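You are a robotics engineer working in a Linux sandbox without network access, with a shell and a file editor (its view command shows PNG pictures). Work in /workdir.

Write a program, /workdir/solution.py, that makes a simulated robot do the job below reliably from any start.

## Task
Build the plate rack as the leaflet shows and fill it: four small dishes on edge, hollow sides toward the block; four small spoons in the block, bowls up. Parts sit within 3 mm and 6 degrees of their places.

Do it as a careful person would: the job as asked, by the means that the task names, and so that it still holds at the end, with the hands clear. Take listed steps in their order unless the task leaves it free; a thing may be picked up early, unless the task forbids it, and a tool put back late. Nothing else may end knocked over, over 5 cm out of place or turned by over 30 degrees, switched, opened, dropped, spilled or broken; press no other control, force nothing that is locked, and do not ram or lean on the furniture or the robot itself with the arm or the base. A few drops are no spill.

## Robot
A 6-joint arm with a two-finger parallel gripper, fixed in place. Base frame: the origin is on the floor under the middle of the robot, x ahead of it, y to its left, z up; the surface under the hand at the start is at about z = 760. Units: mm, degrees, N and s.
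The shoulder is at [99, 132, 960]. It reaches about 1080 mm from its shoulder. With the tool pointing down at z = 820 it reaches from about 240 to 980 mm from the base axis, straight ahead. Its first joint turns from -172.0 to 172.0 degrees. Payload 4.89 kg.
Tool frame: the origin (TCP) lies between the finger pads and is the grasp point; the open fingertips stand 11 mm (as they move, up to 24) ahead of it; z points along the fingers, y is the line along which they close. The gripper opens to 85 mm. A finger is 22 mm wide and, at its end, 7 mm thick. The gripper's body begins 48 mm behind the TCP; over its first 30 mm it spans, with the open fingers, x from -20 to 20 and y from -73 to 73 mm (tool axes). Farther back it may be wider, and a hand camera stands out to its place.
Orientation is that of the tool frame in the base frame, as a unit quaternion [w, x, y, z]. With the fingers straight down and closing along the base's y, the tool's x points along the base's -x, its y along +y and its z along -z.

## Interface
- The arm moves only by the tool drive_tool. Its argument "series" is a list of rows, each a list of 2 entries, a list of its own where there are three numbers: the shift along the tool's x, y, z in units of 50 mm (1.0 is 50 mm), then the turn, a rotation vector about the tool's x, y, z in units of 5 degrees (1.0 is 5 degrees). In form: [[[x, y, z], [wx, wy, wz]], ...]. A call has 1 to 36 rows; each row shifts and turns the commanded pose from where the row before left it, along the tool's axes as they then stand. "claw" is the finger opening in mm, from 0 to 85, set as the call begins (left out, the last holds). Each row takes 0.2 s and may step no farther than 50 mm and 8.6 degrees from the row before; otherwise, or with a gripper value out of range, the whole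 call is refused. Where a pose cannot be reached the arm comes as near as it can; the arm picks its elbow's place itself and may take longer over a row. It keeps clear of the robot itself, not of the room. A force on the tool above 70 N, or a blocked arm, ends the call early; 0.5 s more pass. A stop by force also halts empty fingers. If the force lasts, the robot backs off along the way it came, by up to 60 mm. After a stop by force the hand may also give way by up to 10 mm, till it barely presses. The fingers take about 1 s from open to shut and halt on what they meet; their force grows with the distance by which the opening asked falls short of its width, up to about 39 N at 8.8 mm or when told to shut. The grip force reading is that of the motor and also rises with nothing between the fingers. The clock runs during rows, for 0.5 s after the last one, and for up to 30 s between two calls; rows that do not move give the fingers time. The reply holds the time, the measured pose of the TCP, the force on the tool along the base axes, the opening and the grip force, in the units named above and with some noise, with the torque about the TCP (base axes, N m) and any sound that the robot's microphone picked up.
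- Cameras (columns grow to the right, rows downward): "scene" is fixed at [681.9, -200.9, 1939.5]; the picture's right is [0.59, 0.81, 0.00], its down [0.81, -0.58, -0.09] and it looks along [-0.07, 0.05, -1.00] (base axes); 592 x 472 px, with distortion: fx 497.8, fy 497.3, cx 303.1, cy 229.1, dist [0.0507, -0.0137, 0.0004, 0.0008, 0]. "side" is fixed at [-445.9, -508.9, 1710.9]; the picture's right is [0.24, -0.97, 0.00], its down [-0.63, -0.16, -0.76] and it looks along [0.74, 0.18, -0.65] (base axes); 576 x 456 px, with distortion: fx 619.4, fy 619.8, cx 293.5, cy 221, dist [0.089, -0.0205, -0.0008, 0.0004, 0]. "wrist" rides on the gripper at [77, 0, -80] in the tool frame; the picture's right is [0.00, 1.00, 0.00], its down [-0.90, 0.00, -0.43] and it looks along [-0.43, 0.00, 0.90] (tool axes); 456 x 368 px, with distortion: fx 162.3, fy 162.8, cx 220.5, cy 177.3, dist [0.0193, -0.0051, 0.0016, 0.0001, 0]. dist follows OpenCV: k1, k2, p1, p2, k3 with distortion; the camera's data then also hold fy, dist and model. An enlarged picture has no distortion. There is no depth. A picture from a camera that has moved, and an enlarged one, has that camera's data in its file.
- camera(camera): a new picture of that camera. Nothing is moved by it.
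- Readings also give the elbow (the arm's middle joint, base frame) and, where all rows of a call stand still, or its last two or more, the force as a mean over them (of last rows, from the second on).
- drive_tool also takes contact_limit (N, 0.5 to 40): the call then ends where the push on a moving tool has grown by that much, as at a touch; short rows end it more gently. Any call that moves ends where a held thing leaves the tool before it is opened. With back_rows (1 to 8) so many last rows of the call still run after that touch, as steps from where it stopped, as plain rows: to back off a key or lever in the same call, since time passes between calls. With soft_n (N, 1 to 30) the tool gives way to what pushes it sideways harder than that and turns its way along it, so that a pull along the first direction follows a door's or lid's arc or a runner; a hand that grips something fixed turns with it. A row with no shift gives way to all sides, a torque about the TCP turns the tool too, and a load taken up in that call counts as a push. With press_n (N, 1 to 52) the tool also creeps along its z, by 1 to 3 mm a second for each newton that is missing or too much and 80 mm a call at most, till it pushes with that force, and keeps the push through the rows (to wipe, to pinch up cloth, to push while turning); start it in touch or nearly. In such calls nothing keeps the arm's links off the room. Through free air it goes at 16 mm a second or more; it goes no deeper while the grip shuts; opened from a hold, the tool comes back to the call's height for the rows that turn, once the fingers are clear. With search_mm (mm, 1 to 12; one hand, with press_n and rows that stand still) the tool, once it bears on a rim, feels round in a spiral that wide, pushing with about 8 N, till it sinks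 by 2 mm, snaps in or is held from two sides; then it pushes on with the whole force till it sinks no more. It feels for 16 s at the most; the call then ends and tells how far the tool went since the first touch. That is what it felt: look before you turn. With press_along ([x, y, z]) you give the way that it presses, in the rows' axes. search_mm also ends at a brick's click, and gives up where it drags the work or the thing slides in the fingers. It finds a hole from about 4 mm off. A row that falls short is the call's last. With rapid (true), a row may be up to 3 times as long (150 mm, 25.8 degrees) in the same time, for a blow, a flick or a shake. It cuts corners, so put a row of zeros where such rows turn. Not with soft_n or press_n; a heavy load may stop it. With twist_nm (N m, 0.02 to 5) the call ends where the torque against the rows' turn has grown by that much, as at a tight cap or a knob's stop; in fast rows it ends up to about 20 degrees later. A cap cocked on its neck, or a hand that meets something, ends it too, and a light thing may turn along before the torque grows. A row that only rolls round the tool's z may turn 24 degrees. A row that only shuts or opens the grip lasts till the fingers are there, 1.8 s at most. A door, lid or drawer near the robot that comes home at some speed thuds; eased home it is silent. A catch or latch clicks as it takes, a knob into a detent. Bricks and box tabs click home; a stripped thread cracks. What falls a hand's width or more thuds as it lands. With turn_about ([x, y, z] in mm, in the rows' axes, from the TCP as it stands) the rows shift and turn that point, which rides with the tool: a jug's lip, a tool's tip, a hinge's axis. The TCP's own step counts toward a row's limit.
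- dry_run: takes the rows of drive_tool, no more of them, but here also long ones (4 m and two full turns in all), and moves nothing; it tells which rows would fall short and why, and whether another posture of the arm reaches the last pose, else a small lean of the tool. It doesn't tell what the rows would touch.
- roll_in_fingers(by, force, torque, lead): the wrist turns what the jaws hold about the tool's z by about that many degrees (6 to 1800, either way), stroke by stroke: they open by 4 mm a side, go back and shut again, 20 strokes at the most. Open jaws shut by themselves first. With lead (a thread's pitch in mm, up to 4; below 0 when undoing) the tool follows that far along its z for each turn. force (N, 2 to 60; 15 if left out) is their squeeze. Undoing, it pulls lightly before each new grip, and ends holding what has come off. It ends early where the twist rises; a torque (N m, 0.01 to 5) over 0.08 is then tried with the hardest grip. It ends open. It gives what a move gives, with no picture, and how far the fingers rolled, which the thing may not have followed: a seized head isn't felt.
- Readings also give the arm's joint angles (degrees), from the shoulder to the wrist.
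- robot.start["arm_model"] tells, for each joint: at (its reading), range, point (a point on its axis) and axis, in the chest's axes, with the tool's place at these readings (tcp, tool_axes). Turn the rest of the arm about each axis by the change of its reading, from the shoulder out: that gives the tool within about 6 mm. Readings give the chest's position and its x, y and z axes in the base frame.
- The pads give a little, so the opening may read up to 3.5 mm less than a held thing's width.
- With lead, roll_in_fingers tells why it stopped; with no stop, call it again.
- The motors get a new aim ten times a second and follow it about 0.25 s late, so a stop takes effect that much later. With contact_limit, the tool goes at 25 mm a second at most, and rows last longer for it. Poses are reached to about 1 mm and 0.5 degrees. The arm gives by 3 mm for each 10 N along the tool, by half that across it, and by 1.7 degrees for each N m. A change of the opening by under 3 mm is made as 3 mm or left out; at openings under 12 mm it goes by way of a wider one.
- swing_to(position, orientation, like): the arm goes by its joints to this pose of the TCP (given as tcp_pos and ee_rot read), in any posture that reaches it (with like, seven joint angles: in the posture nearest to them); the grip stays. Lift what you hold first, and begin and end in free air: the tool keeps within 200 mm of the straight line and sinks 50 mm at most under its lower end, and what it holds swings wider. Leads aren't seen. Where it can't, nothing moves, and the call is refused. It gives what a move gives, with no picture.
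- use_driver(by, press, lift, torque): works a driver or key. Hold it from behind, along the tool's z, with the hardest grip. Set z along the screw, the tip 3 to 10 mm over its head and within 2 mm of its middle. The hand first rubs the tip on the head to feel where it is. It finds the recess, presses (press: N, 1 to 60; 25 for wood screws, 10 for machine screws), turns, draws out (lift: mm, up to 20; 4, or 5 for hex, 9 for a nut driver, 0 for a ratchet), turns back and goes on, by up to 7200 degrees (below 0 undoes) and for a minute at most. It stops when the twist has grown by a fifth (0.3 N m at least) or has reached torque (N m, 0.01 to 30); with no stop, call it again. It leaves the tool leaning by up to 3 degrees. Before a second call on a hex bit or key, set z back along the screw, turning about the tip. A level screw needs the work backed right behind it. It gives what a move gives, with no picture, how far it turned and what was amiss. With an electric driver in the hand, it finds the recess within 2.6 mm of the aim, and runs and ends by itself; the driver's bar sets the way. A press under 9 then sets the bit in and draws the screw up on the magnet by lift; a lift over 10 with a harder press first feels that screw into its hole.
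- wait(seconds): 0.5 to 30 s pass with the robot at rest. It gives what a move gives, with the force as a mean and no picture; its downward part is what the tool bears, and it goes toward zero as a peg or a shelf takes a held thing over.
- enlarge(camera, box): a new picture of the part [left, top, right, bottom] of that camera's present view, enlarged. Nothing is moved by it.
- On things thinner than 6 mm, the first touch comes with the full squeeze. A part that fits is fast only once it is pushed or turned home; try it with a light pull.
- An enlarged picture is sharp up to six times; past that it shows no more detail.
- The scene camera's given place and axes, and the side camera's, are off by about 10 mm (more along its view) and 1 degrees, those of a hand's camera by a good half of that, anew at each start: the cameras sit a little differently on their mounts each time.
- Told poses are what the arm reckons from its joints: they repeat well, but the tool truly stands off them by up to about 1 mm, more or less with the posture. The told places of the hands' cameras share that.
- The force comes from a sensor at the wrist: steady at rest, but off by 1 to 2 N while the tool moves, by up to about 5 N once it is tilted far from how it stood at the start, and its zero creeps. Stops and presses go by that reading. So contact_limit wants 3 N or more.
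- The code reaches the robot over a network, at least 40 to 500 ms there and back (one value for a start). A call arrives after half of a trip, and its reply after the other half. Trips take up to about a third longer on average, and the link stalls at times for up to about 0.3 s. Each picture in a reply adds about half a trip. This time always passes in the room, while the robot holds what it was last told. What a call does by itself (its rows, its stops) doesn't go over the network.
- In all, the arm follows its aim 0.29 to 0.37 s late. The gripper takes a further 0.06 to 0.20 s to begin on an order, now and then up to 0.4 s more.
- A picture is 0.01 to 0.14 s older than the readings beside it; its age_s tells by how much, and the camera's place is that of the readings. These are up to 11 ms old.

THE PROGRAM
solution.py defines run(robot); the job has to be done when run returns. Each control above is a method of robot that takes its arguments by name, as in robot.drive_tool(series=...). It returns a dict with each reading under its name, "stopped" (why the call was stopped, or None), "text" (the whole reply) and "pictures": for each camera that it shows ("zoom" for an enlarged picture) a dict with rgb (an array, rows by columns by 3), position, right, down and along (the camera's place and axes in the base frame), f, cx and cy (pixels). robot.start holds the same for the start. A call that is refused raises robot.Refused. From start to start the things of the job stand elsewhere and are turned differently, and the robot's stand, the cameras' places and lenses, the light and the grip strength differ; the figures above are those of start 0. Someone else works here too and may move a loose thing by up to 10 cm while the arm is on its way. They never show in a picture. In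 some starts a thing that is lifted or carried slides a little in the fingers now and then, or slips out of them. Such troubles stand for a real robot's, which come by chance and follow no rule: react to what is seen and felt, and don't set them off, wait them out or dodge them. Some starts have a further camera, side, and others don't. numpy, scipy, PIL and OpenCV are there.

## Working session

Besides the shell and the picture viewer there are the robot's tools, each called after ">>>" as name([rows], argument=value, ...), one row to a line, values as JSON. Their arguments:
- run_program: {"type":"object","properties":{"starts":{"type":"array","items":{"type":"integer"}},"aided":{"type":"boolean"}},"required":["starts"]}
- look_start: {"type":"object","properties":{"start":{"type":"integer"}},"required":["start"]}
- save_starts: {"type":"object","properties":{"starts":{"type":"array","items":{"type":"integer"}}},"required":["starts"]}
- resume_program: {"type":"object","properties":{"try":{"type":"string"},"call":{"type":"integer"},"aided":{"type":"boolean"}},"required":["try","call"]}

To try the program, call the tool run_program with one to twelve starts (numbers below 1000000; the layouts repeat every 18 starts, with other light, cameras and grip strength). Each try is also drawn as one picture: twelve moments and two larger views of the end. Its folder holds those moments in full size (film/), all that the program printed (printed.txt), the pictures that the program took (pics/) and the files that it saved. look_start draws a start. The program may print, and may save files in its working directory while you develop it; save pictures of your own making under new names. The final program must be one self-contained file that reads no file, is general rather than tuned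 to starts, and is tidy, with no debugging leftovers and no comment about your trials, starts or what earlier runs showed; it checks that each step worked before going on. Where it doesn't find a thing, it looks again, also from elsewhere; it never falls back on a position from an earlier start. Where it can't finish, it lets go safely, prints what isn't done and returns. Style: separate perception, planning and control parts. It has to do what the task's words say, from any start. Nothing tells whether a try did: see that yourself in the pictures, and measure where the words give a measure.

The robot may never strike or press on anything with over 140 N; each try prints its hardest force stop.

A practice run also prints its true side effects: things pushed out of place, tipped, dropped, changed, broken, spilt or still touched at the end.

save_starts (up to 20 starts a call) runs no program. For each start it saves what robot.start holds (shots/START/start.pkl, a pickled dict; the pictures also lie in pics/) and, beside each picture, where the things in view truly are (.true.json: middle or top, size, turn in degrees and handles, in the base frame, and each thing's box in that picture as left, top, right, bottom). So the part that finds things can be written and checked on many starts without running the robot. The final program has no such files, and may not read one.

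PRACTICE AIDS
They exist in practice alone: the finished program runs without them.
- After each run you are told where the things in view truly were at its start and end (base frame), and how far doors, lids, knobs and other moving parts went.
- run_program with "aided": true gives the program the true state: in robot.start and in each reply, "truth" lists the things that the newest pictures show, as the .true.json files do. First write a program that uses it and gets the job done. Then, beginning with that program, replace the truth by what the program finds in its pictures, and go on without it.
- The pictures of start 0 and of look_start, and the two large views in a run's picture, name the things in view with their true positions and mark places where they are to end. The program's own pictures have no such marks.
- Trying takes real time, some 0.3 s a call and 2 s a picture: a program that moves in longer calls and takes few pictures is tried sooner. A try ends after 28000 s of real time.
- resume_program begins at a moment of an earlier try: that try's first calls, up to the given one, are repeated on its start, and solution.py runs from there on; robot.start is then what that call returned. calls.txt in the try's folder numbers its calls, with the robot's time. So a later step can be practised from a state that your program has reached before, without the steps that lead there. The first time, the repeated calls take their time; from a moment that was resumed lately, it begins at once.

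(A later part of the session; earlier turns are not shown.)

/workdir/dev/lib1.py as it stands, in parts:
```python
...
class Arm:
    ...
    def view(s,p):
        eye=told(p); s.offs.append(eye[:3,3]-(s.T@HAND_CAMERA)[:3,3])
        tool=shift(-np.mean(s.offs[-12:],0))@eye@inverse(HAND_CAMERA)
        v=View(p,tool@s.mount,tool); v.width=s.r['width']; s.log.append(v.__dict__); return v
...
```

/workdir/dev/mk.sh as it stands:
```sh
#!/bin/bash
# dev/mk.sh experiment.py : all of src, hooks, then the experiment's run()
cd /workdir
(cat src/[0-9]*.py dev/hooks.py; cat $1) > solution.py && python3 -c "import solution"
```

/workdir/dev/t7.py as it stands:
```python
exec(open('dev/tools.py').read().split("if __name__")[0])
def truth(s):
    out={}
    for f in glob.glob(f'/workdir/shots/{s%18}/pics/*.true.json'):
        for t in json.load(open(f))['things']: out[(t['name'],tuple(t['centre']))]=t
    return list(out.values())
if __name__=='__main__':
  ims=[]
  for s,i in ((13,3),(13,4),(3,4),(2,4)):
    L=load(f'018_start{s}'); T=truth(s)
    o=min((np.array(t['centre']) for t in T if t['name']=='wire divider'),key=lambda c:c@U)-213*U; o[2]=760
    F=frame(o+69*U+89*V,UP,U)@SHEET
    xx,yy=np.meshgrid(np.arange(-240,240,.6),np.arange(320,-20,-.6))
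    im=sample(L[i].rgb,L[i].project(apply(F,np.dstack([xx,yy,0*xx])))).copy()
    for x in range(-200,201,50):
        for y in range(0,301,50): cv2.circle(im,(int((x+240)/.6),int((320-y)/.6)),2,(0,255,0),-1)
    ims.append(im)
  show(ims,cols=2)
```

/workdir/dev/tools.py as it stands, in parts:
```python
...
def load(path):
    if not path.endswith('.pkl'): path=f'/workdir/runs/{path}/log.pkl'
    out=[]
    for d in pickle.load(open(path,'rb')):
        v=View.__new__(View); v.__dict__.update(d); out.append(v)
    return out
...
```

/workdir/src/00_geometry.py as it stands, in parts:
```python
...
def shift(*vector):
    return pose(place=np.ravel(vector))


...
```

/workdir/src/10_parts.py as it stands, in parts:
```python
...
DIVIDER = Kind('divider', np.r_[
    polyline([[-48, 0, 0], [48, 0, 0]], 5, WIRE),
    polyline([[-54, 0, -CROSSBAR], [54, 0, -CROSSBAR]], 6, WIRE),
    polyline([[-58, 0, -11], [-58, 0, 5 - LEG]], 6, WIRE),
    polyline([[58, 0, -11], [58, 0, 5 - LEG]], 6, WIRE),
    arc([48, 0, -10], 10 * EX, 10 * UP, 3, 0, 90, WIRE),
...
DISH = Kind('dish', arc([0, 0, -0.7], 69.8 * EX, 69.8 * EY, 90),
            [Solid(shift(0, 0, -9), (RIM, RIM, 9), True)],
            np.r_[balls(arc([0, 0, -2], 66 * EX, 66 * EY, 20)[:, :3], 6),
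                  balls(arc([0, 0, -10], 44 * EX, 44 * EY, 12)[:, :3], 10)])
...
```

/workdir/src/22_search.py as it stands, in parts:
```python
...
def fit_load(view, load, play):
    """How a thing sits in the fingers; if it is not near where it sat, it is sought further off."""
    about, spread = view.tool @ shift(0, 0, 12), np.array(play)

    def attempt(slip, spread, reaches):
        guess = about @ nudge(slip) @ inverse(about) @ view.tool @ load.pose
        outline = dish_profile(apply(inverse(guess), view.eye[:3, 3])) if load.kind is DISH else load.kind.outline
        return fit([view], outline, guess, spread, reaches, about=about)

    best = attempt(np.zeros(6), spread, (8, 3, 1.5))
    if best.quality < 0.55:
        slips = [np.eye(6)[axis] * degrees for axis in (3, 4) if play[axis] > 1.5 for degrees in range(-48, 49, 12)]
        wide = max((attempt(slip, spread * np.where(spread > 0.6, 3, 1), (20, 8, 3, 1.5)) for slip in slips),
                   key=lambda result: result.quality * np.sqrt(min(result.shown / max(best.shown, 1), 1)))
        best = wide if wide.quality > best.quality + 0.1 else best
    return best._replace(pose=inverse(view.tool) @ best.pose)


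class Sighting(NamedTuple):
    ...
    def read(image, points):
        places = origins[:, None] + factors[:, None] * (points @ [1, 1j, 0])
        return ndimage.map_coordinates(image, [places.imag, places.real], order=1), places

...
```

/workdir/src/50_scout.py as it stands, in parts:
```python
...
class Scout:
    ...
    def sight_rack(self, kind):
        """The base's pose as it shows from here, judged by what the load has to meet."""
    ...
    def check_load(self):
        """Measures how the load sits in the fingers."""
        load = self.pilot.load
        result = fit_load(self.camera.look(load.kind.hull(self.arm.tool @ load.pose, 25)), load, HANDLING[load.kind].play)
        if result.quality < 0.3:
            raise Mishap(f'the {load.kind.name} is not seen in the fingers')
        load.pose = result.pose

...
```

```bash
cd /workdir; cat src/30_planning.py src/40_control.py
```

```text
# ----------------------------------------------------------------------------------------
# Planning: the arm's postures, what is in its way, routes and grasps
# ----------------------------------------------------------------------------------------


class Kinematics:
    """The arm with its elbow up, from the model that the robot gives of itself.

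    A posture is told by four angles: the first joint, the wrist's pitch and roll, and the last joint.
    """

    def __init__(self, start):
        model = start['arm_model']
        chest = pose(np.array(start['chest axes']).T, start['chest position'])
        self.foot, shoulder, _, elbow, forearm, link, wrist = apply(chest, model['point'])
        left = chest[:3, :3] @ model['axis'][1]
        self.shoulder_side, self.elbow_side, self.wrist_side = np.array([shoulder, elbow, wrist]) @ left - self.foot @ left
        self.upper_arm = np.linalg.norm(np.cross(elbow - shoulder, left))
        self.forearm = np.linalg.norm(np.cross(forearm - elbow, left))
        pointing = chest[:3, :3] @ model['axis'][6]
        self.link = np.linalg.norm(np.cross(wrist - link, pointing))
        self.hand = (apply(chest, model['tcp']) - link) @ pointing
        self.low, self.high = np.delete(np.array(model['range']), 2, 0).T
        self.stand = [Solid(shift(self.foot - 50 * UP), (72, 72, 120), True),
                      Solid(shift(self.foot - [110, 0, 260]), (210, 130, 100))]

    @staticmethod
    def attitude(angles):
        swing, pitch, roll, spin = angles
        return turn(UP, swing) @ turn(EY, -pitch) @ turn(EX, roll) @ TOOL_DOWN @ turn(UP, spin)

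    def posture(self, tool):
        """The four angles and the balls that cover the arm, or None if the pose is out of its range."""
        x, z = tool[:3, 0], tool[:3, 2]
        wrist = tool[:3, 3] - self.hand * z - self.foot
        reach = np.hypot(wrist[0], wrist[1])
        if reach < self.wrist_side + 40:
            return None
        swing = bearing(wrist) - np.degrees(np.arcsin(self.wrist_side / reach))
        ahead, left = heading(swing), heading(swing + 90)
        roll = np.degrees(np.arcsin(np.clip(z @ left, -1, 1)))
        if abs(roll) > 70:
            return None
        link = unit(np.cross(z, left))
        pitch = bearing([link @ ahead, link[2]])
        spin = bearing([-link @ x, np.cross(link, z) @ x])
        joint = wrist - self.link * link
        span = np.hypot(joint @ ahead, joint[2])
        bend = (span ** 2 - self.upper_arm ** 2 - self.forearm ** 2) / (2 * self.upper_arm * self.forearm)
        if abs(bend) > np.cos(np.radians(16)):
            return None
        bend = np.arccos(bend)
        lean = np.arctan2(joint @ ahead, joint[2]) - np.arctan2(np.sin(bend), self.upper_arm / self.forearm + np.cos(bend))
        joints = np.array([swing, np.degrees(lean), np.degrees(bend), np.degrees(lean + bend) + pitch, 90 + roll, spin])
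        if np.any(joints < self.low + 5) or np.any(joints > self.high - 5):
            return None
        elbow = self.upper_arm * (np.sin(lean) * ahead + np.cos(lean) * UP)
        end = joint - (self.wrist_side - self.elbow_side) * left
        limbs = np.r_[beads(self.shoulder_side * left, elbow + self.shoulder_side * left, 9, 55),
                      beads(elbow + self.elbow_side * left, end, 11, 43),
                      beads(end - 22 * left, joint, 5, 44),
                      beads(joint - 22 * link, wrist, 4, 44)]
        return np.array([swing, pitch, roll, spin]), moved_balls(shift(self.foot), limbs)


def distances(spheres, solids):
    """How far each ball is from the nearest solid."""
    if not solids:
        return np.full(len(spheres), np.inf)
    poses = np.array([solid.pose for solid in solids])
    half = np.array([solid.half for solid in solids], float)
    discs = np.array([solid.disc for solid in solids])
    local = np.abs((spheres[:, :3] - poses[:, None, :3, 3]) @ poses[:, :3, :3])
    local[discs, :, 0] = np.hypot(local[discs, :, 0], local[discs, :, 1])
    local[discs, :, 1] = 0
    beyond = local - half[:, None]
    gaps = np.linalg.norm(np.maximum(beyond, 0), axis=2) + np.minimum(beyond.max(2), 0)
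    return gaps.min(0) - spheres[:, 3]


def gap_between(first, second):
    apart_by = np.linalg.norm(first[:, None, :3] - second[None, :, :3], axis=2)
    return (apart_by - first[:, None, 3] - second[None, :, 3]).min()


class Planner:
    """Judges poses and finds routes among the solids that it is given."""

    def __init__(self, kinematics, solids):
        self.kinematics, self.solids = kinematics, solids

    def clearance(self, tool, extras=None):
        """The least gap that the arm leaves, with further balls that ride with the tool."""
        posture = self.kinematics.posture(tool)
        if posture is None:
            return -np.inf
        limbs = posture[1]
        hand = moved_balls(tool, PALM if extras is None else np.r_[PALM, extras])
        return min(distances(np.r_[limbs[9:], hand], self.solids).min(),
                   distances(np.r_[limbs[16:], hand], self.kinematics.stand).min(),
                   gap_between(limbs[:20], hand[3:]),
                   gap_between(limbs[:9], np.r_[limbs[24:], hand[:3]]) + 10)

    def path(self, start, goal, height, bulge):
        """Poses that rise to the height, cross while the wrist turns, and sink, with eased corners."""
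        ends = [self.kinematics.posture(tool) for tool in (start, goal)]
        a, b = start[:3, 3], goal[:3, 3]
        middle = (a + b) / 2 + bulge * level((a + b) / 2)
        spin = apart(start, goal)[1] if None in ends else np.abs(ends[1][0] - ends[0][0])[1:].sum()
        keys = np.array([[*a, 0], [*a[:2], max(height, a[2]), 0], [*middle[:2], max(height, middle[2]), 0.5],
                         [*b[:2], max(height, b[2]), 1], [*b, 1]])
        steps = np.diff(keys, axis=0)
        times = np.r_[0, np.cumsum(np.maximum(np.linalg.norm(steps[:, :3], axis=1) / 38, steps[:, 3] * spin / 6))]
        marks = np.linspace(0, times[-1], int(np.ceil(times[-1])) + 1)
        keys = np.array([np.interp(marks, times + 1e-9 * np.arange(5), column) for column in keys.T]).T
        keys = ndimage.convolve1d(np.r_[keys, keys[-1:]], [0.25, 0.5, 0.25], axis=0, mode='nearest')
        poses = []
        for *place, share in keys:
            attitude = blend(start, goal, share) if None in ends else \
                self.kinematics.attitude(ends[0][0] + share * (ends[1][0] - ends[0][0]))
            poses.append(pose(attitude[:3, :3], place))
        return poses

    def routes(self, start, goal, extras):
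        """Free routes between two poses, the short and roomy ones first."""
        limits = [max(self.clearance(tool, extras), -20) for tool in (start, goal)]
        if limits[1] < -2:
            return
        top = max(start[2, 3], goal[2, 3])
        shapes = [(-np.inf, 0)] + [(top + rise, bulge) for bulge in (0, -90, 90) for rise in (0, 40, 80, 130, 200, 300)]
        tight = []
        for shape in shapes:
            poses = self.path(start, goal, *shape)
            checked = poses + [blend(a, b, 0.5) for a, b in zip([start] + poses, poses)]
            wanted = np.full(len(checked), 30.0)
            for end, limit in zip((start, goal), limits):
                aside = [np.hypot(*(tool - end)[:2, 3]) + 2 * apart(end, tool)[1] for tool in checked]
                wanted = np.minimum(wanted, limit + np.array(aside) / 4 - 2)
            gaps = np.array([self.clearance(tool, extras) for tool in checked])
            if np.all(gaps >= wanted):
                yield poses
            elif np.all(gaps >= np.minimum(wanted, 10)):
                tight.append((np.min(gaps - wanted), poses))
        for _, poses in sorted(tight, key=lambda entry: -entry[0]):
            yield poses

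    def viewpoints(self, mount, target, distance, top, extras, sight=-UP):
        """Pairs of poses that see the target from two sides, the nearest to the wish first."""
        slants = [(0, 0)] + [(degrees, way) for degrees in (20, 40) for way in range(0, 360, 45)]
        wishes = itertools.product((0, 180, 45, -45, 90, -90, 135, -135), slants)
        for spin, (degrees, way) in sorted(wishes, key=lambda wish: min(abs(wish[0]), 190 - abs(wish[0])) + 3 * wish[1][0]):
            middle = turn(heading(way), degrees) @ frame([0, 0, 0], sight, top) @ turn(UP, spin)
            pair = [view_pose(mount, target, distance, middle @ turn(EX, side)) for side in (14, -14)]
            if all(self.clearance(tool, extras) > 22 for tool in pair):
                yield pair

    def circuit(self, mount, target, distance, extras):
        """Poses that see the target from all round, with the hand turned in different ways."""
        for index, spin in enumerate((-80, 0, 0, 80, 150)):
            upright = frame([0, 0, 0], -UP, -level(target)) @ turn(UP, spin)
            for tilt, aside in itertools.product((25, 12), (0, 40, -40, 80, -80, 120, -120)):
                attitude = turn(heading(bearing(target) + 144 * index + aside), tilt) @ upright
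                tool = view_pose(mount, target, distance, attitude)
                if self.clearance(tool, extras) > 22:
                    yield tool
                    break


def view_pose(mount, target, distance, attitude):
    """The tool's pose that shows the target clear of the fingers, along the attitude's z."""
    axes = (attitude @ turn(EY, 6))[:3, :3]
    return pose(axes, target - distance * attitude[:3, 2] - axes @ mount[:3, 3])


class Thing:
    def __init__(self, kind, where):
        self.kind, self.pose = kind, where

    @property
    def middle(self):
        return apply(self.pose, self.kind.middle)


class Bench:
    """What is known of the table: the base with the parts on it, the leaflet, and the loose things."""

    def __init__(self):
        self.table, self.base, self.leaflet = TABLE, None, None
        self.built, self.loose, self.fixtures = {}, [], []

    def missing(self, kind):
        return sum(place.kind is kind and place not in self.built for step in STEPS for place in step)

    def at_hand(self, thing):
        """Tells whether a thing that was seen is loose, and not in the clutter behind the leaflet."""
        return apply(inverse(self.leaflet), thing.middle)[1] < 250 and all(
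            np.linalg.norm(apply(self.base @ where, place.kind.middle) - thing.middle) > 22 for place, where in self.built.items())

    def things(self, without=None):
        """The solids of all that stands up from the table."""
        if self.leaflet is None:
            return [Solid(shift(0, 0, self.table), (3000, 3000, LEAFLET_HEIGHT + 10))]
        solids = BASE.bulk(self.base) + LEAFLET.bulk(self.leaflet) + self.outskirts()
        for place, where in self.built.items():
            solids += place.kind.bulk(self.base @ where)
        return solids + [solid for thing in self.loose if thing is not without for solid in thing.kind.bulk(thing.pose)]

    def outskirts(self):
        """The table behind the leaflet and beyond the ends of the row of parts counts as cluttered."""
        row = [apply(inverse(self.leaflet), thing.middle)[0] for thing in self.loose] + [-350, 350]
        return [Solid(self.leaflet @ shift(x, y, 0), (500, 500, LEAFLET_HEIGHT))
                for x, y in ((min(row) - 650, 470), (max(row) + 615, 470), (0, 790))]

    def solids(self, without=None):
        boards = Solid(shift(0, 0, self.table - 92), (3000, 3000, 100))
        return [boards] + self.fixtures + self.things(without)


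class Grasp(NamedTuple):
    """The tool's pose on a thing, the thing's pose in the tool once it is lifted, and what speaks against it."""
    tool: np.ndarray
    held: np.ndarray
    opening: float
    cost: float


def firm_grasp(tool, opening, cost):
    return Grasp(tool, inverse(tool), opening, cost)


def divider_grasps(where):
    """On the top bar, leaning so that the camera sees the legs from the side."""
    for lean, pitch, way in itertools.product((20, -20), (0, 20, -20), (EX, -EX)):
        tool = turn(EX, lean) @ frame([0, 0, 0], -UP, way) @ turn(EY, pitch) @ shift(0, 0, -6)
        yield firm_grasp(tool, 20, abs(pitch) / 3)


def block_grasps(where):
    for pitch, offset, way in itertools.product((0, 20, -20), (0, 25, -25), (EX, -EX)):
        tool = frame([offset, 0, -4], -UP, way) @ turn(EY, pitch)
        yield firm_grasp(tool, 58, abs(pitch) / 4 + abs(offset) / 4)


def dish_grasps(where, tilt=48, opening=16):
    """Leaning outward, one finger low under the brim and one over it; the brim then turns flat to the pads."""
    sin, cos = np.sin(np.radians(tilt)), np.cos(np.radians(tilt))
    middle = ((RIM + BRIM) * cos + 1.5 * sin) / 2
    depth = (DISH_HEIGHT - 1 - (middle + opening / 2 + 7) * sin) / cos
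    for direction, side in itertools.product(range(0, 360, 12), (1, -1)):
        outward = heading(direction)
        along, across = -(sin * outward + cos * UP), cos * outward - sin * UP
        tool = frame(middle * across + (depth - fingertip(opening)) * along, along, side * np.cross(across, along))
        held = frame([0, -side, fingertip(2) + BRIM + 0.5], -side * EY, -UP)
        yield Grasp(tool, held, opening, -20 * (where[2, :3] @ outward))


def spoon_grasps(where, opening=19):
    """Leaning over the bowl, on the edges of the handle."""
    for tilt in (50, 55, 45, 60):
        along = rotation(EY * tilt) @ -UP
        tool = frame([-19, 0, 1] - fingertip(opening) * along, along, UP)
        yield firm_grasp(tool, opening, abs(tilt - 52) / 2)


class Handling(NamedTuple):
    """How a kind of part is taken and set down."""
    grasps: Callable
    width: float        # the opening at which the fingers hold it
    play: tuple         # how far it may sit off in the fingers, in the tool's axes
    hover: float        # the height above its place at which it is clear of the rack
    way_in: tuple       # steps from there to just over its seat: along the base, and up
    short: float        # how far above its place the hand has to stop
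    slack: float        # how much higher still it may be let go
    release: float      # the opening that lets it go


HANDLING = {
    DIVIDER: Handling(divider_grasps, 2 * WIRE, (2, 0.3, 1, 2, 1, 0.2), 140, ((0, HOLE_DEPTH + 4),), -3, 7, 14),
    BLOCK: Handling(block_grasps, BLOCK_WIDTH, (2, 0.3, 1, 0.3, 2, 0.2), 40, ((0, DOWEL_HEIGHT + 4),), -3, 4.5, 60),
    DISH: Handling(dish_grasps, 2.2, (0, 0.3, 0, 0.5, 2, 0.5), 135, ((-6.7, 128), (-6.7, 108.5), (3.8, 108), (3.3, 14), (0, 12)), -4, 14, 12.5),
    SPOON: Handling(spoon_grasps, HANDLE_WIDTH, (1, 0.3, 1, 0.3, 2, 0.3), 70, ((0, SLOT_DEPTH + 4),), 4, 6, 19)}


def rate_delivery(planner, goal, held, opening):
    """The room that the arm has while it sets a held thing into the goal."""
    tool = goal @ inverse(held)
    return min(planner.clearance(shift(0, 0, 20) @ tool, fingers(opening)) + 10,
               planner.clearance(tool) + 8, planner.clearance(shift(0, 0, 130) @ tool))


def plan_grasps(kinematics, bench, thing, place):
    """The grasps with which the thing can be brought to the place, as (merit, grasp, its pose on the base)."""
    planner, things, plans = Planner(kinematics, bench.solids(thing)), bench.things(thing), []
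    for grasp in HANDLING[thing.kind].grasps(thing.pose):
        tool = thing.pose @ grasp.tool
        room = min(planner.clearance(tool) + 8, planner.clearance(tool @ shift(0, 0, -40)),
                   planner.clearance(shift(0, 0, 130) @ tool),
                   2 * distances(moved_balls(tool, fingers(grasp.opening)), things).min() + 16)
        for twin in place.kind.twins if room > 4 else []:
            goal = bench.base @ place.pose @ twin
            least = min(room, rate_delivery(planner, goal, grasp.held, grasp.opening), 28)
            if least > 4:
                first, last = (kinematics.posture(end)[0][1:] for end in (tool, goal @ inverse(grasp.held)))
                effort = np.abs(last - first).sum() / 50 + (abs(first[2]) + abs(last[2])) / 100
                plans.append((least - effort - grasp.cost, grasp, place.pose @ twin))
    return sorted(plans, key=lambda plan: -plan[0])


# ----------------------------------------------------------------------------------------
# Control: the arm and its camera
# ----------------------------------------------------------------------------------------


class Mishap(Exception):
    """A step did not go as it should."""


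class Arm:
    """Moves the tool and keeps track of the pose that it was last told to take."""

    def __init__(self, robot):
        self.robot, self.reading = robot, robot.start
        self.aim = self.tool

    @property
    def tool(self):
        w, x, y, z = self.reading['ee_rot']
        return pose(Rotation.from_quat([x, y, z, w]).as_matrix(), self.reading['tcp_pos'])

    @property
    def opening(self):
        return self.reading['width']

    def rows(self, poses):
        steps = [inverse(a) @ b for a, b in zip([self.aim] + poses, poses)]
        return [[(step[:3, 3] / 50).tolist(), (rotation_vector(step) / 5).tolist()] for step in steps]

    def can_follow(self, poses):
        every = len(poses) // 36 + 1
        return 'would fall short' not in self.robot.dry_run(series=self.rows(poses[::-every][::-1]))

    def follow(self, poses, **options):
        """Goes through the poses; tells whether nothing stopped the arm."""
        while poses:
            batch, poses = poses[:36], poses[36:]
            self.reading = self.robot.drive_tool(series=self.rows(batch), **options)
            if self.reading['stopped']:
                self.aim = self.tool
                return False
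            self.aim = batch[-1]
        return True

    def travel(self, poses, **options):
        """A long move through free air that has to arrive."""
        for _ in range(3):
            rows = []
            for goal in poses:
                rows += line(rows[-1] if rows else self.aim, goal, 48, 8)
            if not self.follow(rows + rows[-1:], **options):
                raise Mishap(f'the arm was stopped: {self.reading["stopped"]}')
            distance, angle = apart(self.tool, poses[-1])
            if distance < 4 and angle < 2:
                self.aim = blend(self.aim, self.tool, 0.4)
                return
            self.aim, poses = self.tool, poses[-1:]
        raise Mishap('the arm fell short')

    def move(self, goal, step=20, **options):
        return self.follow(line(self.aim, goal, step, step / 4), **options)

    def creep(self, goal, near=1.5):
        """Feels its way toward the goal; tells whether it came that near to it."""
        for force in (4, 8):
            arrived = self.move(goal, 3, contact_limit=force)
            if arrived or apart(self.tool, goal)[0] < near:
                break
        self.rest()
        return apart(self.tool, goal)[0] < near + arrived

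    def settle(self, goal, points, tolerance=0.5):
        """Corrects the pose until these points of the tool are where the goal has them."""
        for _ in range(5):
            if np.linalg.norm(apply(goal, points) - apply(self.tool, points), axis=1).max() < tolerance:
                break
            self.aim = blend(self.aim, self.tool, 0.5)
            self.move(goal, 8)

    def grip(self, opening):
        self.follow([self.aim], claw=opening)
        self.rest()

    def rest(self):
        self.follow([self.aim])


def told_eye(picture):
    return frame(picture['position'], picture['along'], picture['right'])


class Camera:
    """The camera on the hand, and where on the hand it is believed to sit."""

    def __init__(self, arm):
        self.arm, self.mount, self.offsets = arm, HAND_CAMERA, []
        self.whole = arm.robot.start['pictures'].get('wrist') or arm.robot.camera(camera='wrist')['pictures']['wrist']

    def look(self, points=None):
        """A new picture, enlarged to the points if some are given."""
        tool = self.arm.tool
        whole = View(self.whole, tool @ self.mount)
        pixels = whole.project(points) if points is not None else np.array([[0, 0], whole.size])
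        low = np.clip(pixels.min(0) - 3, 0, whole.size - 40)
        high = np.clip(pixels.max(0) + 3, low + 40, whole.size)
        picture = self.arm.robot.enlarge(camera='wrist', box=[*map(float, low), *map(float, high)])['pictures']['zoom']
        exact = told_eye(picture) @ inverse(HAND_CAMERA)
        self.offsets.append(tool[:3, 3] - exact[:3, 3])
        exact = shift(np.mean(self.offsets[-12:], axis=0)) @ exact
        return View(picture, exact @ self.mount, exact, self.arm.opening)


class Pilot:
    """Takes the tool along free routes, with its load: a thing whose pose is given in the tool's axes."""

    def __init__(self, arm, bench):
        self.arm, self.bench, self.load = arm, bench, None
        self.kinematics = Kinematics(arm.robot.start)

    @property
    def planner(self):
        return Planner(self.kinematics, self.bench.solids())

    def extras(self, opening=None):
        """The balls that cover the fingers and the load."""
        spheres = [fingers(width) for width in (self.arm.opening, opening) if width is not None]
        if self.load:
            spheres.append(moved_balls(self.load.pose, self.load.kind.balls))
        return np.concatenate(spheres)

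    def go(self, goal, opening=None):
        """Tells whether there was a route to the goal."""
        options = {} if opening is None or self.load else {'claw': opening}
        for poses in itertools.islice(self.planner.routes(self.arm.aim, goal, self.extras(opening)), 4):
            if self.arm.can_follow(poses):
                self.arm.travel(poses, **options)
                return True
        return False
```

```bash
cd /workdir; cat src/50_scout.py src/60_build.py; cat dev/t15.py; cat dev/tools.py; ls runs; ls dev
```

```text
# ----------------------------------------------------------------------------------------
# The job: looking round
# ----------------------------------------------------------------------------------------


class Scout:
    """Takes the camera round the table and keeps the bench up to date."""

    def __init__(self, pilot):
        self.pilot, self.arm, self.bench, self.camera = pilot, pilot.arm, pilot.bench, Camera(pilot.arm)

    def begin(self):
        rise = max(self.bench.table + 400 - self.arm.aim[2, 3], 1)
        self.arm.travel([shift(0, 0, rise) @ self.arm.aim], claw=85)
        self.seek_base()
        self.calibrate(470)
        self.survey()
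        self.calibrate(230)

    def overlook(self, spot, half):
        """A picture from high above of the square round a spot, or None if the arm can't get there."""
        for lean in (0.15, 0.35, 0.55, 0.75):
            attitude = frame(spot, lean * level(spot) - UP, -level(spot))
            tool = view_pose(self.camera.mount, spot, 480 * np.hypot(1, lean), attitude)
            if self.pilot.planner.clearance(tool) > 22 and self.pilot.go(tool, 85):
                return self.camera.look(apply(frame(spot, UP, level(spot)), corners([-half, half], [-half, half], [0])))
        return None

    def seek_base(self):
        """Looks where the overhead camera suggests the base, then all round."""
        picture = self.arm.robot.camera(camera='scene')['pictures']['scene']
        view, top = View(picture, told_eye(picture)), shift(0, 0, self.bench.table + BASE_HEIGHT)
        hints = Survey([view], view.on_plane(view.centre, top)[0], 650).candidates(BASE.outline, top, range(0, 180, 3), 2)
        ring = [apply(top, radius * heading(degrees)) for radius in (550, 800) for degrees in range(-90, 91, 30)]
        for spot in [hint[:3, 3] for hint in hints] + ring:
            view = self.overlook(spot, 240)
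            sighting = view and sight_base(view, spot)
            if sighting:
                self.bench.base = sighting.pose
                return
        raise Mishap('the base was not found')

    def calibrate(self, distance):
        """Measures the camera's mount and the base's pose together, on the base's holes."""
        bench = self.bench
        for _ in range(4):
            sightings = []
            for tool in self.pilot.planner.circuit(self.camera.mount, bench.base[:3, 3], distance, self.pilot.extras()):
                if self.pilot.go(tool):
                    sighting = sight_base(self.camera.look(BASE.hull(bench.base, distance / 10)), bench.base[:3, 3])
                    if sighting:
                        bench.base = sighting.pose
                        sightings.append(sighting)
            if len(sightings) < 4:
                self.seek_base()
                continue
            mount, base, error = calibrate(sightings, bench.base)
            if error < distance / 300:
                self.camera.mount, bench.base, bench.table = mount, base, base[2, 3] - BASE_HEIGHT
                return
        raise Mishap('the hand camera could not be measured')

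    def sweep(self, further, count):
        """Pictures along an arc round the robot that runs so much further out than the base."""
        middle = self.bench.base[:3, 3]
        radius = np.hypot(*middle[:2]) + further
        angles = bearing(middle) + np.degrees(170 / radius) * np.arange(-count, count + 1)
        if bearing(self.arm.aim[:3, 3]) > bearing(middle):
            angles = angles[::-1]
        views = [self.overlook(radius * heading(degrees) + middle[2] * UP, 230) for degrees in angles]
        return [view for view in views if view]

    def survey(self):
        """Finds the leaflet, the base and all parts that are not on it; looks on while some are missing."""
        bench, views = self.bench, self.sweep(0, 3)
        for further, count in ((260, 3), (-130, 3), (400, 3)):
            views += self.sweep(further, count)
            survey, near = Survey(views, bench.base[:3, 3], 720), Survey(views, bench.base[:3, 3], 400)
            if bench.leaflet is None:
                bench.leaflet = next((result.pose for result in find(near, LEAFLET, bench.table, 1)), None)
            bench.loose = []
            for kind in HANDLING if bench.leaflet is not None else []:
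                found = find(survey, kind, bench.table, bench.missing(kind) + 2) if bench.missing(kind) else []
                things = [Thing(kind, result.pose) for result in found]
                bench.loose += [thing for thing in things if bench.at_hand(thing)][:bench.missing(kind)]
            if len(bench.loose) == sum(map(bench.missing, HANDLING)):
                return

    def find_base(self):
        """Measures the base anew, with whatever is on it."""
        bench = self.bench
        found = find(Survey(self.sweep(0, 1), bench.base[:3, 3], 400), BASE, bench.table, 1)
        if not found:
            raise Mishap('the base was not found again')
        bench.base = min((found[0].pose @ twin for twin in BASE.twins), key=lambda where: apart(where, bench.base)[1])
        first, second = (fit_base(view, bench.base).pose for view in self.views_of(BASE.hull(bench.base, 10), 330))
        bench.base = blend(first, second, 0.5)

    def views_of(self, points, distance, opening=None):
        """Two near pictures of the points, from different sides."""
        target = points.mean(0)
        pairs = self.pilot.planner.viewpoints(self.camera.mount, target, distance, -level(target), self.pilot.extras(opening))
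        for pair in itertools.islice(pairs, 8):
            pair.sort(key=lambda tool: apart(tool, self.arm.aim)[0])
            views = [self.camera.look(points) for tool in pair if self.pilot.go(tool, opening)]
            if len(views) == 2:
                return views
        raise Mishap('no way was found to a near view')

    def inspect(self, thing):
        """Measures a loose thing from near by."""
        views = self.views_of(thing.kind.hull(thing.pose, 12), 220, 20)
        result = fit(views, thing.kind.outline, thing.pose, LIES[thing.kind][0].spread)
        if result.quality < 0.4:
            raise Mishap(f'a {thing.kind.name} is not where it was seen')
        thing.pose = result.pose

    def confirm(self, thing):
        """Checks from where the hand is that the thing has stayed in its place."""
        view = self.camera.look(thing.kind.hull(thing.pose, 8))
        if fit([view], thing.kind.outline, thing.pose, (1, 1, 1, 0.5, 0.5, 0.5), (4, 2), 0.7).quality < 0.35:
            raise Mishap(f'a {thing.kind.name} has moved')

    def sight_rack(self, kind):
        """The base's pose as it shows from here, judged by what the load has to meet."""
        bench = self.bench
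        if kind is SPOON:
            seat = bench.built[STEPS[1][0]]
            view = self.camera.look(BLOCK.hull(bench.base @ seat, 10))
            result = fit([view], moved_outline(seat, BLOCK.outline), bench.base, (2, 2, 0, 0, 0, 1), about=bench.base @ seat)
        else:
            result = fit_base(self.camera.look(BASE.hull(bench.base, 10)), bench.base)
        if result.quality < 0.25 or np.abs(BASE.hull(result.pose) - BASE.hull(bench.base)).max() > 6:
            raise Mishap('the base has moved')
        return result.pose

    def check_load(self):
        """Measures how the load sits in the fingers."""
        load = self.pilot.load
        result = fit_load(self.camera.look(load.kind.hull(self.arm.tool @ load.pose, 25)), load, HANDLING[load.kind].play)
        if result.quality < 0.3:
            raise Mishap(f'the {load.kind.name} is not seen in the fingers')
        load.pose = result.pose

    def sees(self, kind, where):
        """Tells whether a part stands at that pose; in doubt it looks from two more sides."""
        points, spread = kind.hull(where, 10), (2, 2, 2, 2, 2, 2)
        return (fit([self.camera.look(points)], kind.outline, where, spread, tolerance=0.7).quality > 0.35
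                or fit(self.views_of(points, 240), kind.outline, where, spread, tolerance=0.7).quality > 0.3)


# ----------------------------------------------------------------------------------------
# The job: building
# ----------------------------------------------------------------------------------------


class Builder:
    """Works through the leaflet's steps."""

    def __init__(self, robot):
        self.arm, self.bench = Arm(robot), Bench()
        self.pilot = Pilot(self.arm, self.bench)
        self.scout = Scout(self.pilot)
        self.seat = self.origin = None

    def build(self):
        self.scout.begin()
        for step in STEPS:
            for place in self.ordered(step):
                self.fill(place)

    def ordered(self, step):
        """Spoons go in from the robot's side, so the farthest slot comes first."""
        if step[0].kind is not SPOON:
            return step
        return sorted(step, key=lambda place: -np.linalg.norm((self.bench.base @ place.pose)[:2, 3]))

    def fill(self, place):
        for attempt in range(8):
            try:
                if attempt:
                    self.recover(give_back=attempt % 3 == 0)
                if not self.pilot.load:
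                    self.pick(place)
                self.deliver(place)
                self.release(place)
                return
            except Mishap as mishap:
                print(f'{place.kind.name.capitalize()}: {mishap}.')
        raise Mishap(f'a {place.kind.name} could not be set in')

    def holds(self):
        load = self.pilot.load
        return load is not None and abs(self.arm.opening - HANDLING[load.kind].width) < 1.5

    def recover(self, give_back):
        """Gets clear, and looks anew at whatever may have changed."""
        arm = self.arm
        arm.rest()
        if not self.holds():
            self.let_go(arm.opening + 10)
        arm.move(shift(0, 0, np.clip(self.bench.table + 300 - arm.aim[2, 3], 0, 130)) @ arm.aim, 10)
        self.scout.find_base()
        if self.pilot.load and give_back:
            self.give_back()
        if not self.pilot.load:
            self.scout.survey()

    def let_go(self, opening):
        self.arm.grip(min(opening, 85))
        self.pilot.load = None
        self.arm.move(self.arm.aim @ shift(0, 0, -45), 9)

    def give_back(self):
        """Sets the load down where it was taken."""
        kind = self.pilot.load.kind
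        if self.pilot.go(shift(0, 0, 130) @ self.origin):
            self.arm.creep(self.origin)
            self.let_go(HANDLING[kind].release)

    def choose(self, place):
        """The loose thing that is best taken for the place."""
        merits = {}
        for thing in self.bench.loose:
            plans = plan_grasps(self.pilot.kinematics, self.bench, thing, place) if thing.kind is place.kind else []
            if plans:
                merits[thing] = plans[0][0] - apart(thing.pose, self.bench.base)[0] / 20
        if not merits:
            raise Mishap(f'no {place.kind.name} can be taken')
        return max(merits, key=merits.get)

    def pick(self, place):
        arm, thing = self.arm, self.choose(place)
        self.scout.inspect(thing)
        for _, grasp, self.seat in plan_grasps(self.pilot.kinematics, self.bench, thing, place)[:8]:
            tool = thing.pose @ grasp.tool
            if self.pilot.go(tool @ shift(0, 0, -40), grasp.opening):
                break
        else:
            raise Mishap(f'no way was found to a {thing.kind.name}')
        self.scout.confirm(thing)
        near = tool @ shift(0, 0, -fingertip(grasp.opening) - 4)
        arm.move(near, 8)
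        arm.settle(near, [[0, 0, fingertip(grasp.opening)]])
        if not arm.creep(tool, 3):
            raise Mishap(f'the fingers met something beside a {thing.kind.name}')
        arm.grip(0)
        held = shift((inverse(arm.tool) @ tool)[:3, 3] * [1, 0, 1]) @ grasp.held
        self.pilot.load, self.origin = Thing(thing.kind, held), arm.tool
        self.bench.loose.remove(thing)
        if thing.kind is DIVIDER:
            self.bench.fixtures.append(SOCKETS._replace(pose=thing.pose @ SOCKETS.pose))
        arm.move(shift(0, 0, 40) @ arm.aim, 5)
        if thing.kind in (DISH, BLOCK):
            arm.move(shift(0, 0, 90) @ arm.aim, 15)
        if not self.holds():
            raise Mishap('it is not in the fingers as it should be')

    def deliver(self, place):
        arm, load, handling, base = self.arm, self.pilot.load, HANDLING[place.kind], self.bench.base

        def carrying(along, up, across=0.0):
            return base @ shift(along, across, up) @ self.seat @ inverse(load.pose)

        along, up = handling.way_in[0]
        if not self.pilot.go(carrying(along, handling.hover)):
            raise Mishap('no way was found to carry it')
        if handling.hover > up + 60:
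            self.scout.check_load()
            if not (self.pilot.go(carrying(along, handling.hover)) and self.pilot.go(carrying(along, up + 10))):
                raise Mishap('no way was found to lower it')
        base = self.scout.sight_rack(place.kind)
        self.scout.check_load()
        for along, up in handling.way_in:
            if not arm.creep(carrying(along, up), 4):
                raise Mishap('it met something on its way in')
        foot = load.kind.hull(load.pose)
        foot = foot[np.argsort(apply(arm.tool, foot)[:, 2])[:4]]
        for dx, dy in ((0, 0), (0, 1.5), (0, -1.5), (1.5, 0), (-1.5, 0)):
            arm.move(carrying(dx, up, dy), 6)
            arm.settle(carrying(dx, up, dy), foot)
            arrived = arm.creep(carrying(dx, handling.short, dy), handling.slack)
            if not self.holds():
                raise Mishap('it has left the fingers')
            if arrived:
                return
        raise Mishap('it does not go in')

    def release(self, place):
        self.let_go(HANDLING[place.kind].release)
        self.bench.built[place] = self.seat
        if place.kind is not DISH and not self.scout.sees(place.kind, self.bench.base @ self.seat):
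            del self.bench.built[place]
            raise Mishap('it is not in its place')


def run(robot):
    try:
        Builder(robot).build()
    except Mishap as mishap:
        print('Not done:', mishap)
exec(open('dev/t7.py').read().split('\nX')[0])
ims=[]
for run in ('021_start3','021_start9','021_start12'):
  L=load(run)
  for v in L:
    if v.caller=='check_base':
        B=v.fits[0][1]; r=fit_base(v,B@shift(1,1,0)); w=fit_base(v,B@shift(30,0,0)); print(run,v.index,'%.2f %.2f | shifted %.2f'%(v.fits[0][2],r.quality,w.quality),r.pose[:2,3],'%.2f'%bearing(r.pose[:3,0]))
    if v.caller=='check_load':
        o,P,q=v.fits[0]; kind={len(k.outline):k for k in HANDLING}[len(o)]
        if kind is DISH or q<.4:
            if kind is DISH: P=v.tool@frame([0,-np.sign((inverse(v.tool)@P)[1,2])*-1,fingertip(2)+BRIM+.5],np.sign((inverse(v.tool)@P)[1,2])*EY,-UP)
            t=time.time(); r=fit_load(v,Thing(kind,inverse(v.tool)@P),HANDLING[kind].play); E=r.pose@inverse(inverse(v.tool)@P)
            print('   load',kind.name,'%.2f %.2f'%(q,r.quality),apply(E,[0,0,12])-[0,0,12],rotation_vector(E),'%.1fs'%(time.time()-t))
            ims.append(draw(v,[(dish_profile(apply(inverse(v.tool@r.pose),v.eye[:3,3])) if kind is DISH else o,v.tool@r.pose)],1.2))
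show(ims[:6])
import pickle,glob,json,sys,os,time
for f in sorted(glob.glob('/workdir/src/[0-9]*.py')): exec(compile(open(f).read(),f,'exec'))
np.set_printoptions(precision=2,suppress=True,linewidth=200)
U=unit([-1,-1,0]); V=unit([1,-1,0])
def load(path):
    if not path.endswith('.pkl'): path=f'/workdir/runs/{path}/log.pkl'
    out=[]
    for d in pickle.load(open(path,'rb')):
        v=View.__new__(View); v.__dict__.update(d); out.append(v)
    return out
def draw(v,items=None,scale=1,text=''):
    im=cv2.resize(v.rgb,None,fx=scale,fy=scale,interpolation=cv2.INTER_CUBIC)
    if items is None: items=[f[:2] for f in v.fits[-6:]]; text+=' '+' '.join('%.2f'%f[2] for f in v.fits[-6:])
    for rows,T in items:
        P=apply(T,rows[:,:3]); side=unit(np.cross(rows[:,3:6]@T[:3,:3].T,P-v.eye[:3,3]))
        for sg in (1,-1):
            Q=P+sg*side*rows[:,6:7]
            for q,h in zip(v.project(Q),v.shows(Q)):
                if np.abs(q).max()<5000: cv2.circle(im,tuple(np.int32(np.round(((q+.5)*scale-.5)*16))),14,(0,255,0) if h else (255,0,0),-1,cv2.LINE_AA,4)
    cv2.putText(im,text,(3,14),0,.45,(255,255,0),1,cv2.LINE_AA)
    return im
def show(ims,path='/workdir/pics/a.png',cols=3):
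    h=max(i.shape[0] for i in ims); w=max(i.shape[1] for i in ims); rows=-(-len(ims)//cols); W=np.zeros((rows*h,min(cols,len(ims))*w,3),np.uint8)
    for k,i in enumerate(ims): W[k//cols*h:k//cols*h+i.shape[0],k%cols*w:k%cols*w+i.shape[1]]=i
    cv2.imwrite(path,W[...,::-1])
if __name__=='__main__':
    L=load(sys.argv[1]); sc=float(sys.argv[2]); idx=[int(i) for i in sys.argv[3:]] or range(len(L))
    show([draw(L[i],None,sc,'%d t%.0f'%(i,L[i].clock)) for i in idx],cols=max(1,int(4.2/sc)))
002_start0
003_start14
004_start9
005_start0
006_start0
007_start0
008_start0
008_start12
008_start6
009_start12
009_start6
010_start0
010_start3
010_start6
011_start6
012_start6
013_start6
014_start6
015_start6
016_start6
017_start6
018_start12
018_start13
018_start16
018_start2
018_start3
018_start9
019_start12
019_start13
019_start9
020_start11
020_start12
020_start3
020_start4
020_start8
020_start9
021_start12
021_start3
021_start9
ba.py
body10.py
body11.py
cal3.pkl
e1.py
e10.py
e11.py
e12.py
e13.py
e2.py
e3.py
e4.py
e5.py
e6.py
e7.py
e8.py
e9.py
embed.py
feas.py
fit.py
he0.npy
head.py
hooks.py
kin.py
lib0.py
lib1.py
mk.sh
none.py
ortho.py
t1.py
t10.py
t11.py
t12.py
t13.py
t14.py
t15.py
t2.py
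t3.py
t4.py
t5.py
t6.py
t7.py
t8.py
t9.py
tools.py
```

View /workdir/start0/pics/000_scene.png

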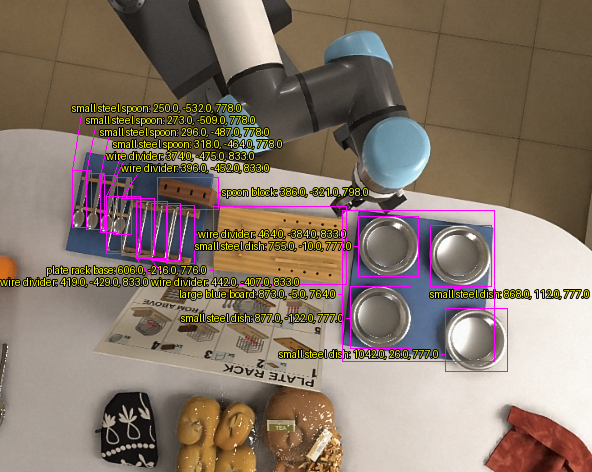

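```bash
cd /workdir; python3 - <<'E'
import re
p='src/22_search.py'; s=open(p).read()
s=s.replace("about, spread = view.tool @ shift(0, 0, 12), np.array(play)","about, spread = view.tool @ shift(0, 0, 6 if load.kind is DIVIDER else 14), np.array(play)")
open(p,'w').write(s)
p='src/60_build.py'; s=open(p).read()
s=s.replace("""        base = self.scout.sight_rack(place.kind)
        self.scout.check_load()""","""        if place.kind is not DISH:
            base = self.scout.sight_rack(place.kind)
        self.scout.check_load()""")
open(p,'w').write(s)
E
dev/mk.sh dev/none.py
```

```text
(no output)
```

>>> run_program(starts=[3,9,12,6])

```text
start 3: the program ran to its end; ended at 960 s after 531 calls; force stops 0; side effects: rack plate is still touched; picture: runs/022_start3/film.png
truly, at the start (base frame, mm): plate rack base middle [544.0, -233.0, 776.0], turned -135.0 degrees; wire divider middle [394.0, -384.0, 833.0], turned -135.0 degrees; wire divider middle [371.0, -407.0, 833.0], turned -135.0 degrees; wire divider middle [348.0, -429.0, 833.0], turned -135.0 degrees; wire divider middle [326.0, -452.0, 833.0], turned -135.0 degrees; wire divider middle [303.0, -475.0, 833.0], turned -135.0 degrees; small steel dish middle [811.0, 118.0, 777.0], turned 46.0 degrees; small steel dish middle [696.0, -1.0, 777.0], turned 46.0 degrees; small steel dish middle [986.0, -35.0, 777.0], turned -113.0 degrees; small steel dish middle [838.0, -145.0, 777.0], turned 53.0 degrees; spoon block middle [342.0, -253.0, 796.0], turned -66.0 degrees; small steel spoon middle [248.0, -464.0, 778.0], turned -135.0 degrees; small steel spoon middle [225.0, -487.0, 778.0], turned -135.0 degrees; small steel spoon middle [202.0, -509.0, 778.0], turned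 -135.0 degrees; small steel spoon middle [180.0, -532.0, 778.0], turned -135.0 degrees; plate rack leaflet middle [626.0, -413.0, 893.0], turned -135.0 degrees
truly, at the end (base frame, mm): plate rack base middle [545.0, -233.0, 776.0], turned -135.0 degrees; wire divider middle [635.0, -143.0, 831.0], turned -135.0 degrees; wire divider middle [614.0, -164.0, 831.0], turned -135.0 degrees; wire divider middle [593.0, -185.0, 831.0], turned -135.0 degrees; wire divider middle [569.0, -208.0, 831.0], turned -135.0 degrees; wire divider middle [548.0, -230.0, 831.0], turned -135.0 degrees; small steel dish middle [584.0, -194.0, 849.0], turned -43.0 degrees; small steel dish middle [626.0, -150.0, 849.0], turned -42.0 degrees; small steel dish middle [972.0, -19.0, 998.0], turned -119.0 degrees; small steel dish middle [606.0, -172.0, 849.0], turned -38.0 degrees; spoon block middle [481.0, -297.0, 810.0], turned -135.0 degrees; small steel spoon middle [248.0, -464.0, 778.0], turned -135.0 degrees; small steel spoon middle [225.0, -487.0, 778.0], turned -135.0 degrees; small steel spoon middle [202.0, -509.0, 778.0], turned -135.0 degrees; small steel spoon middle [180.0, -532.0, 778.0], turned -135.0 degrees; large blue board middle [813.0, 1.0, 764.0], turned -134.0 degrees
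t267 Divider: it does not go in.
t885 Dish: no way was found to carry it.
t892 Dish: the base was not found again.
t903 Dish: the base was not found again.
t914 Dish: the base was not found again.
t926 Dish: the base was not found again.
t937 Dish: the base was not found again.
t949 Dish: the base was not found again.
t960 Dish: the base was not found again.
t960 Not done: a dish could not be set in

start 9: the program ran to its end; ended at 906 s after 600 calls; force stops 0; side effects: rack plate is still touched; picture: runs/022_start9/film.png
truly, at the start (base frame, mm): plate rack base middle [686.0, -304.0, 776.0], turned -135.0 degrees; wire divider middle [535.0, -455.0, 833.0], turned -135.0 degrees; wire divider middle [512.0, -478.0, 833.0], turned -135.0 degrees; wire divider middle [490.0, -500.0, 833.0], turned -135.0 degrees; wire divider middle [467.0, -523.0, 833.0], turned -135.0 degrees; wire divider middle [444.0, -545.0, 833.0], turned -135.0 degrees; small steel dish middle [912.0, 56.0, 777.0], turned 50.0 degrees; small steel dish middle [806.0, -71.0, 777.0], turned 50.0 degrees; small steel dish middle [1120.0, -12.0, 776.0], turned 9.0 degrees; small steel dish middle [933.0, -178.0, 777.0], turned 50.0 degrees; spoon block middle [622.0, -162.0, 790.0], turned 96.0 degrees; small steel spoon middle [389.0, -535.0, 778.0], turned -135.0 degrees; small steel spoon middle [366.0, -557.0, 778.0], turned -135.0 degrees; small steel spoon middle [344.0, -580.0, 778.0], turned -135.0 degrees; small steel spoon middle [321.0, -603.0, 778.0], turned -135.0 degrees
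truly, at the end (base frame, mm): plate rack base middle [685.0, -304.0, 776.0], turned -135.0 degrees; wire divider middle [776.0, -214.0, 831.0], turned -135.0 degrees; wire divider middle [755.0, -235.0, 831.0], turned -135.0 degrees; wire divider middle [732.0, -258.0, 831.0], turned -135.0 degrees; wire divider middle [710.0, -279.0, 831.0], turned -135.0 degrees; wire divider middle [688.0, -302.0, 831.0], turned -135.0 degrees; small steel dish middle [910.0, 76.0, 997.0], turned 42.0 degrees; small steel dish middle [768.0, -222.0, 849.0], turned -42.0 degrees; small steel dish middle [1120.0, -11.0, 776.0], turned 9.0 degrees; small steel dish middle [748.0, -245.0, 850.0], turned -46.0 degrees; spoon block middle [622.0, -368.0, 810.0], turned 45.0 degrees; small steel spoon middle [389.0, -535.0, 778.0], turned -135.0 degrees; small steel spoon middle [366.0, -557.0, 778.0], turned -135.0 degrees; small steel spoon middle [344.0, -580.0, 778.0], turned -135.0 degrees; small steel spoon middle [321.0, -603.0, 778.0], turned -135.0 degrees; large blue board middle [923.0, -61.0, 764.0], turned -130.0 degrees
t603 Dish: a dish has moved.
t840 Dish: no way was found to carry it.
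t845 Dish: the base was not found again.
t855 Dish: the base was not found again.
t865 Dish: the base was not found again.
t875 Dish: the base was not found again.
t885 Dish: the base was not found again.
t895 Dish: the base was not found again.
t906 Dish: the base was not found again.
t906 Not done: a dish could not be set in

start 12: the program ran to its end; ended at 903 s after 556 calls; force stops 0; side effects: rack plate is still touched; picture: runs/022_start12/film.png
truly, at the start (base frame, mm): plate rack base middle [452.0, -272.0, 776.0], turned -130.0 degrees; wire divider middle [323.0, -455.0, 833.0], turned -135.0 degrees; wire divider middle [300.0, -478.0, 833.0], turned -135.0 degrees; wire divider middle [278.0, -500.0, 833.0], turned -135.0 degrees; wire divider middle [255.0, -523.0, 833.0], turned -135.0 degrees; wire divider middle [232.0, -545.0, 833.0], turned -135.0 degrees; small steel dish middle [767.0, 39.0, 777.0], turned 44.0 degrees; small steel dish middle [647.0, -76.0, 777.0], turned 44.0 degrees; small steel dish middle [890.0, -91.0, 777.0], turned 44.0 degrees; small steel dish middle [762.0, -195.0, 777.0], turned 44.0 degrees; spoon block middle [216.0, -383.0, 798.0], turned -36.0 degrees; small steel spoon middle [177.0, -535.0, 778.0], turned -135.0 degrees; small steel spoon middle [154.0, -557.0, 778.0], turned -135.0 degrees; small steel spoon middle [132.0, -580.0, 778.0], turned -135.0 degrees; small steel spoon middle [109.0, -603.0, 778.0], turned -135.0 degrees; small blue board middle [209.0, -513.0, 771.0], turned -135.0 degrees
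truly, at the end (base frame, mm): plate rack base middle [451.0, -271.0, 776.0], turned -131.0 degrees; wire divider middle [515.0, -197.0, 831.0], turned -131.0 degrees; wire divider middle [495.0, -220.0, 831.0], turned -131.0 degrees; wire divider middle [535.0, -175.0, 831.0], turned -131.0 degrees; wire divider middle [474.0, -245.0, 831.0], turned -131.0 degrees; wire divider middle [455.0, -268.0, 831.0], turned -131.0 degrees; small steel dish middle [506.0, -204.0, 850.0], turned -38.0 degrees; small steel dish middle [526.0, -181.0, 850.0], turned -38.0 degrees; small steel dish middle [877.0, -77.0, 998.0], turned 43.0 degrees; small steel dish middle [489.0, -230.0, 849.0], turned -37.0 degrees; spoon block middle [393.0, -340.0, 810.0], turned 49.0 degrees; small steel spoon middle [177.0, -535.0, 778.0], turned -135.0 degrees; small steel spoon middle [154.0, -557.0, 778.0], turned -135.0 degrees; small steel spoon middle [132.0, -580.0, 778.0], turned -135.0 degrees; small steel spoon middle [109.0, -602.0, 778.0], turned -135.0 degrees; large blue board middle [765.0, -78.0, 764.0], turned -136.0 degrees
t205 Divider: a divider is not where it was seen.
t826 Dish: no way was found to carry it.
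t832 Dish: the base was not found again.
t844 Dish: the base was not found again.
t856 Dish: the base was not found again.
t868 Dish: the base was not found again.
t879 Dish: the base was not found again.
t891 Dish: the base was not found again.
t903 Dish: the base was not found again.
t903 Not done: a dish could not be set in

start 6: the program ran to its end; ended at 894 s after 523 calls; force stops 0; side effects: rack plate is still touched; picture: runs/022_start6/film.png
truly, at the start (base frame, mm): plate rack base middle [509.0, -269.0, 776.0], turned -135.0 degrees; wire divider middle [358.0, -420.0, 833.0], turned -135.0 degrees; wire divider middle [336.0, -442.0, 833.0], turned -135.0 degrees; wire divider middle [313.0, -465.0, 833.0], turned -135.0 degrees; wire divider middle [290.0, -487.0, 833.0], turned -135.0 degrees; wire divider middle [268.0, -510.0, 833.0], turned -135.0 degrees; small steel dish middle [765.0, 73.0, 777.0], turned 45.0 degrees; small steel dish middle [648.0, -44.0, 777.0], turned 45.0 degrees; small steel dish middle [938.0, -48.0, 777.0], turned 80.0 degrees; small steel dish middle [798.0, -208.0, 777.0], turned -124.0 degrees; spoon block middle [344.0, -240.0, 790.0], turned 110.0 degrees; small steel spoon middle [212.0, -499.0, 778.0], turned -135.0 degrees; small steel spoon middle [189.0, -522.0, 778.0], turned -135.0 degrees; small steel spoon middle [167.0, -545.0, 778.0], turned -135.0 degrees; small steel spoon middle [144.0, -567.0, 778.0], turned -135.0 degrees; plate rack leaflet middle [590.0, -449.0, 893.0], turned -135.0 degrees
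truly, at the end (base frame, mm): plate rack base middle [509.0, -269.0, 776.0], turned -135.0 degrees; wire divider middle [600.0, -179.0, 831.0], turned -135.0 degrees; wire divider middle [579.0, -200.0, 831.0], turned -135.0 degrees; wire divider middle [558.0, -221.0, 831.0], turned -135.0 degrees; wire divider middle [532.0, -246.0, 831.0], turned -135.0 degrees; wire divider middle [513.0, -265.0, 831.0], turned -135.0 degrees; small steel dish middle [549.0, -230.0, 849.0], turned -43.0 degrees; small steel dish middle [568.0, -207.0, 850.0], turned -45.0 degrees; small steel dish middle [926.0, -33.0, 997.0], turned 72.0 degrees; small steel dish middle [591.0, -187.0, 849.0], turned 143.0 degrees; spoon block middle [445.0, -333.0, 810.0], turned 45.0 degrees; small steel spoon middle [212.0, -499.0, 778.0], turned -135.0 degrees; small steel spoon middle [189.0, -522.0, 778.0], turned -135.0 degrees; small steel spoon middle [167.0, -545.0, 778.0], turned -135.0 degrees; small steel spoon middle [144.0, -567.0, 778.0], turned -135.0 degrees; large blue board middle [761.0, -42.0, 764.0], turned -134.0 degrees
t488 Dish: a dish has moved.
t820 Dish: no way was found to carry it.
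t826 Dish: the base was not found again.
t838 Dish: the base was not found again.
t848 Dish: the base was not found again.
t860 Dish: the base was not found again.
t871 Dish: the base was not found again.
t883 Dish: the base was not found again.
t894 Dish: the base was not found again.
t894 Not done: a dish could not be set in
```

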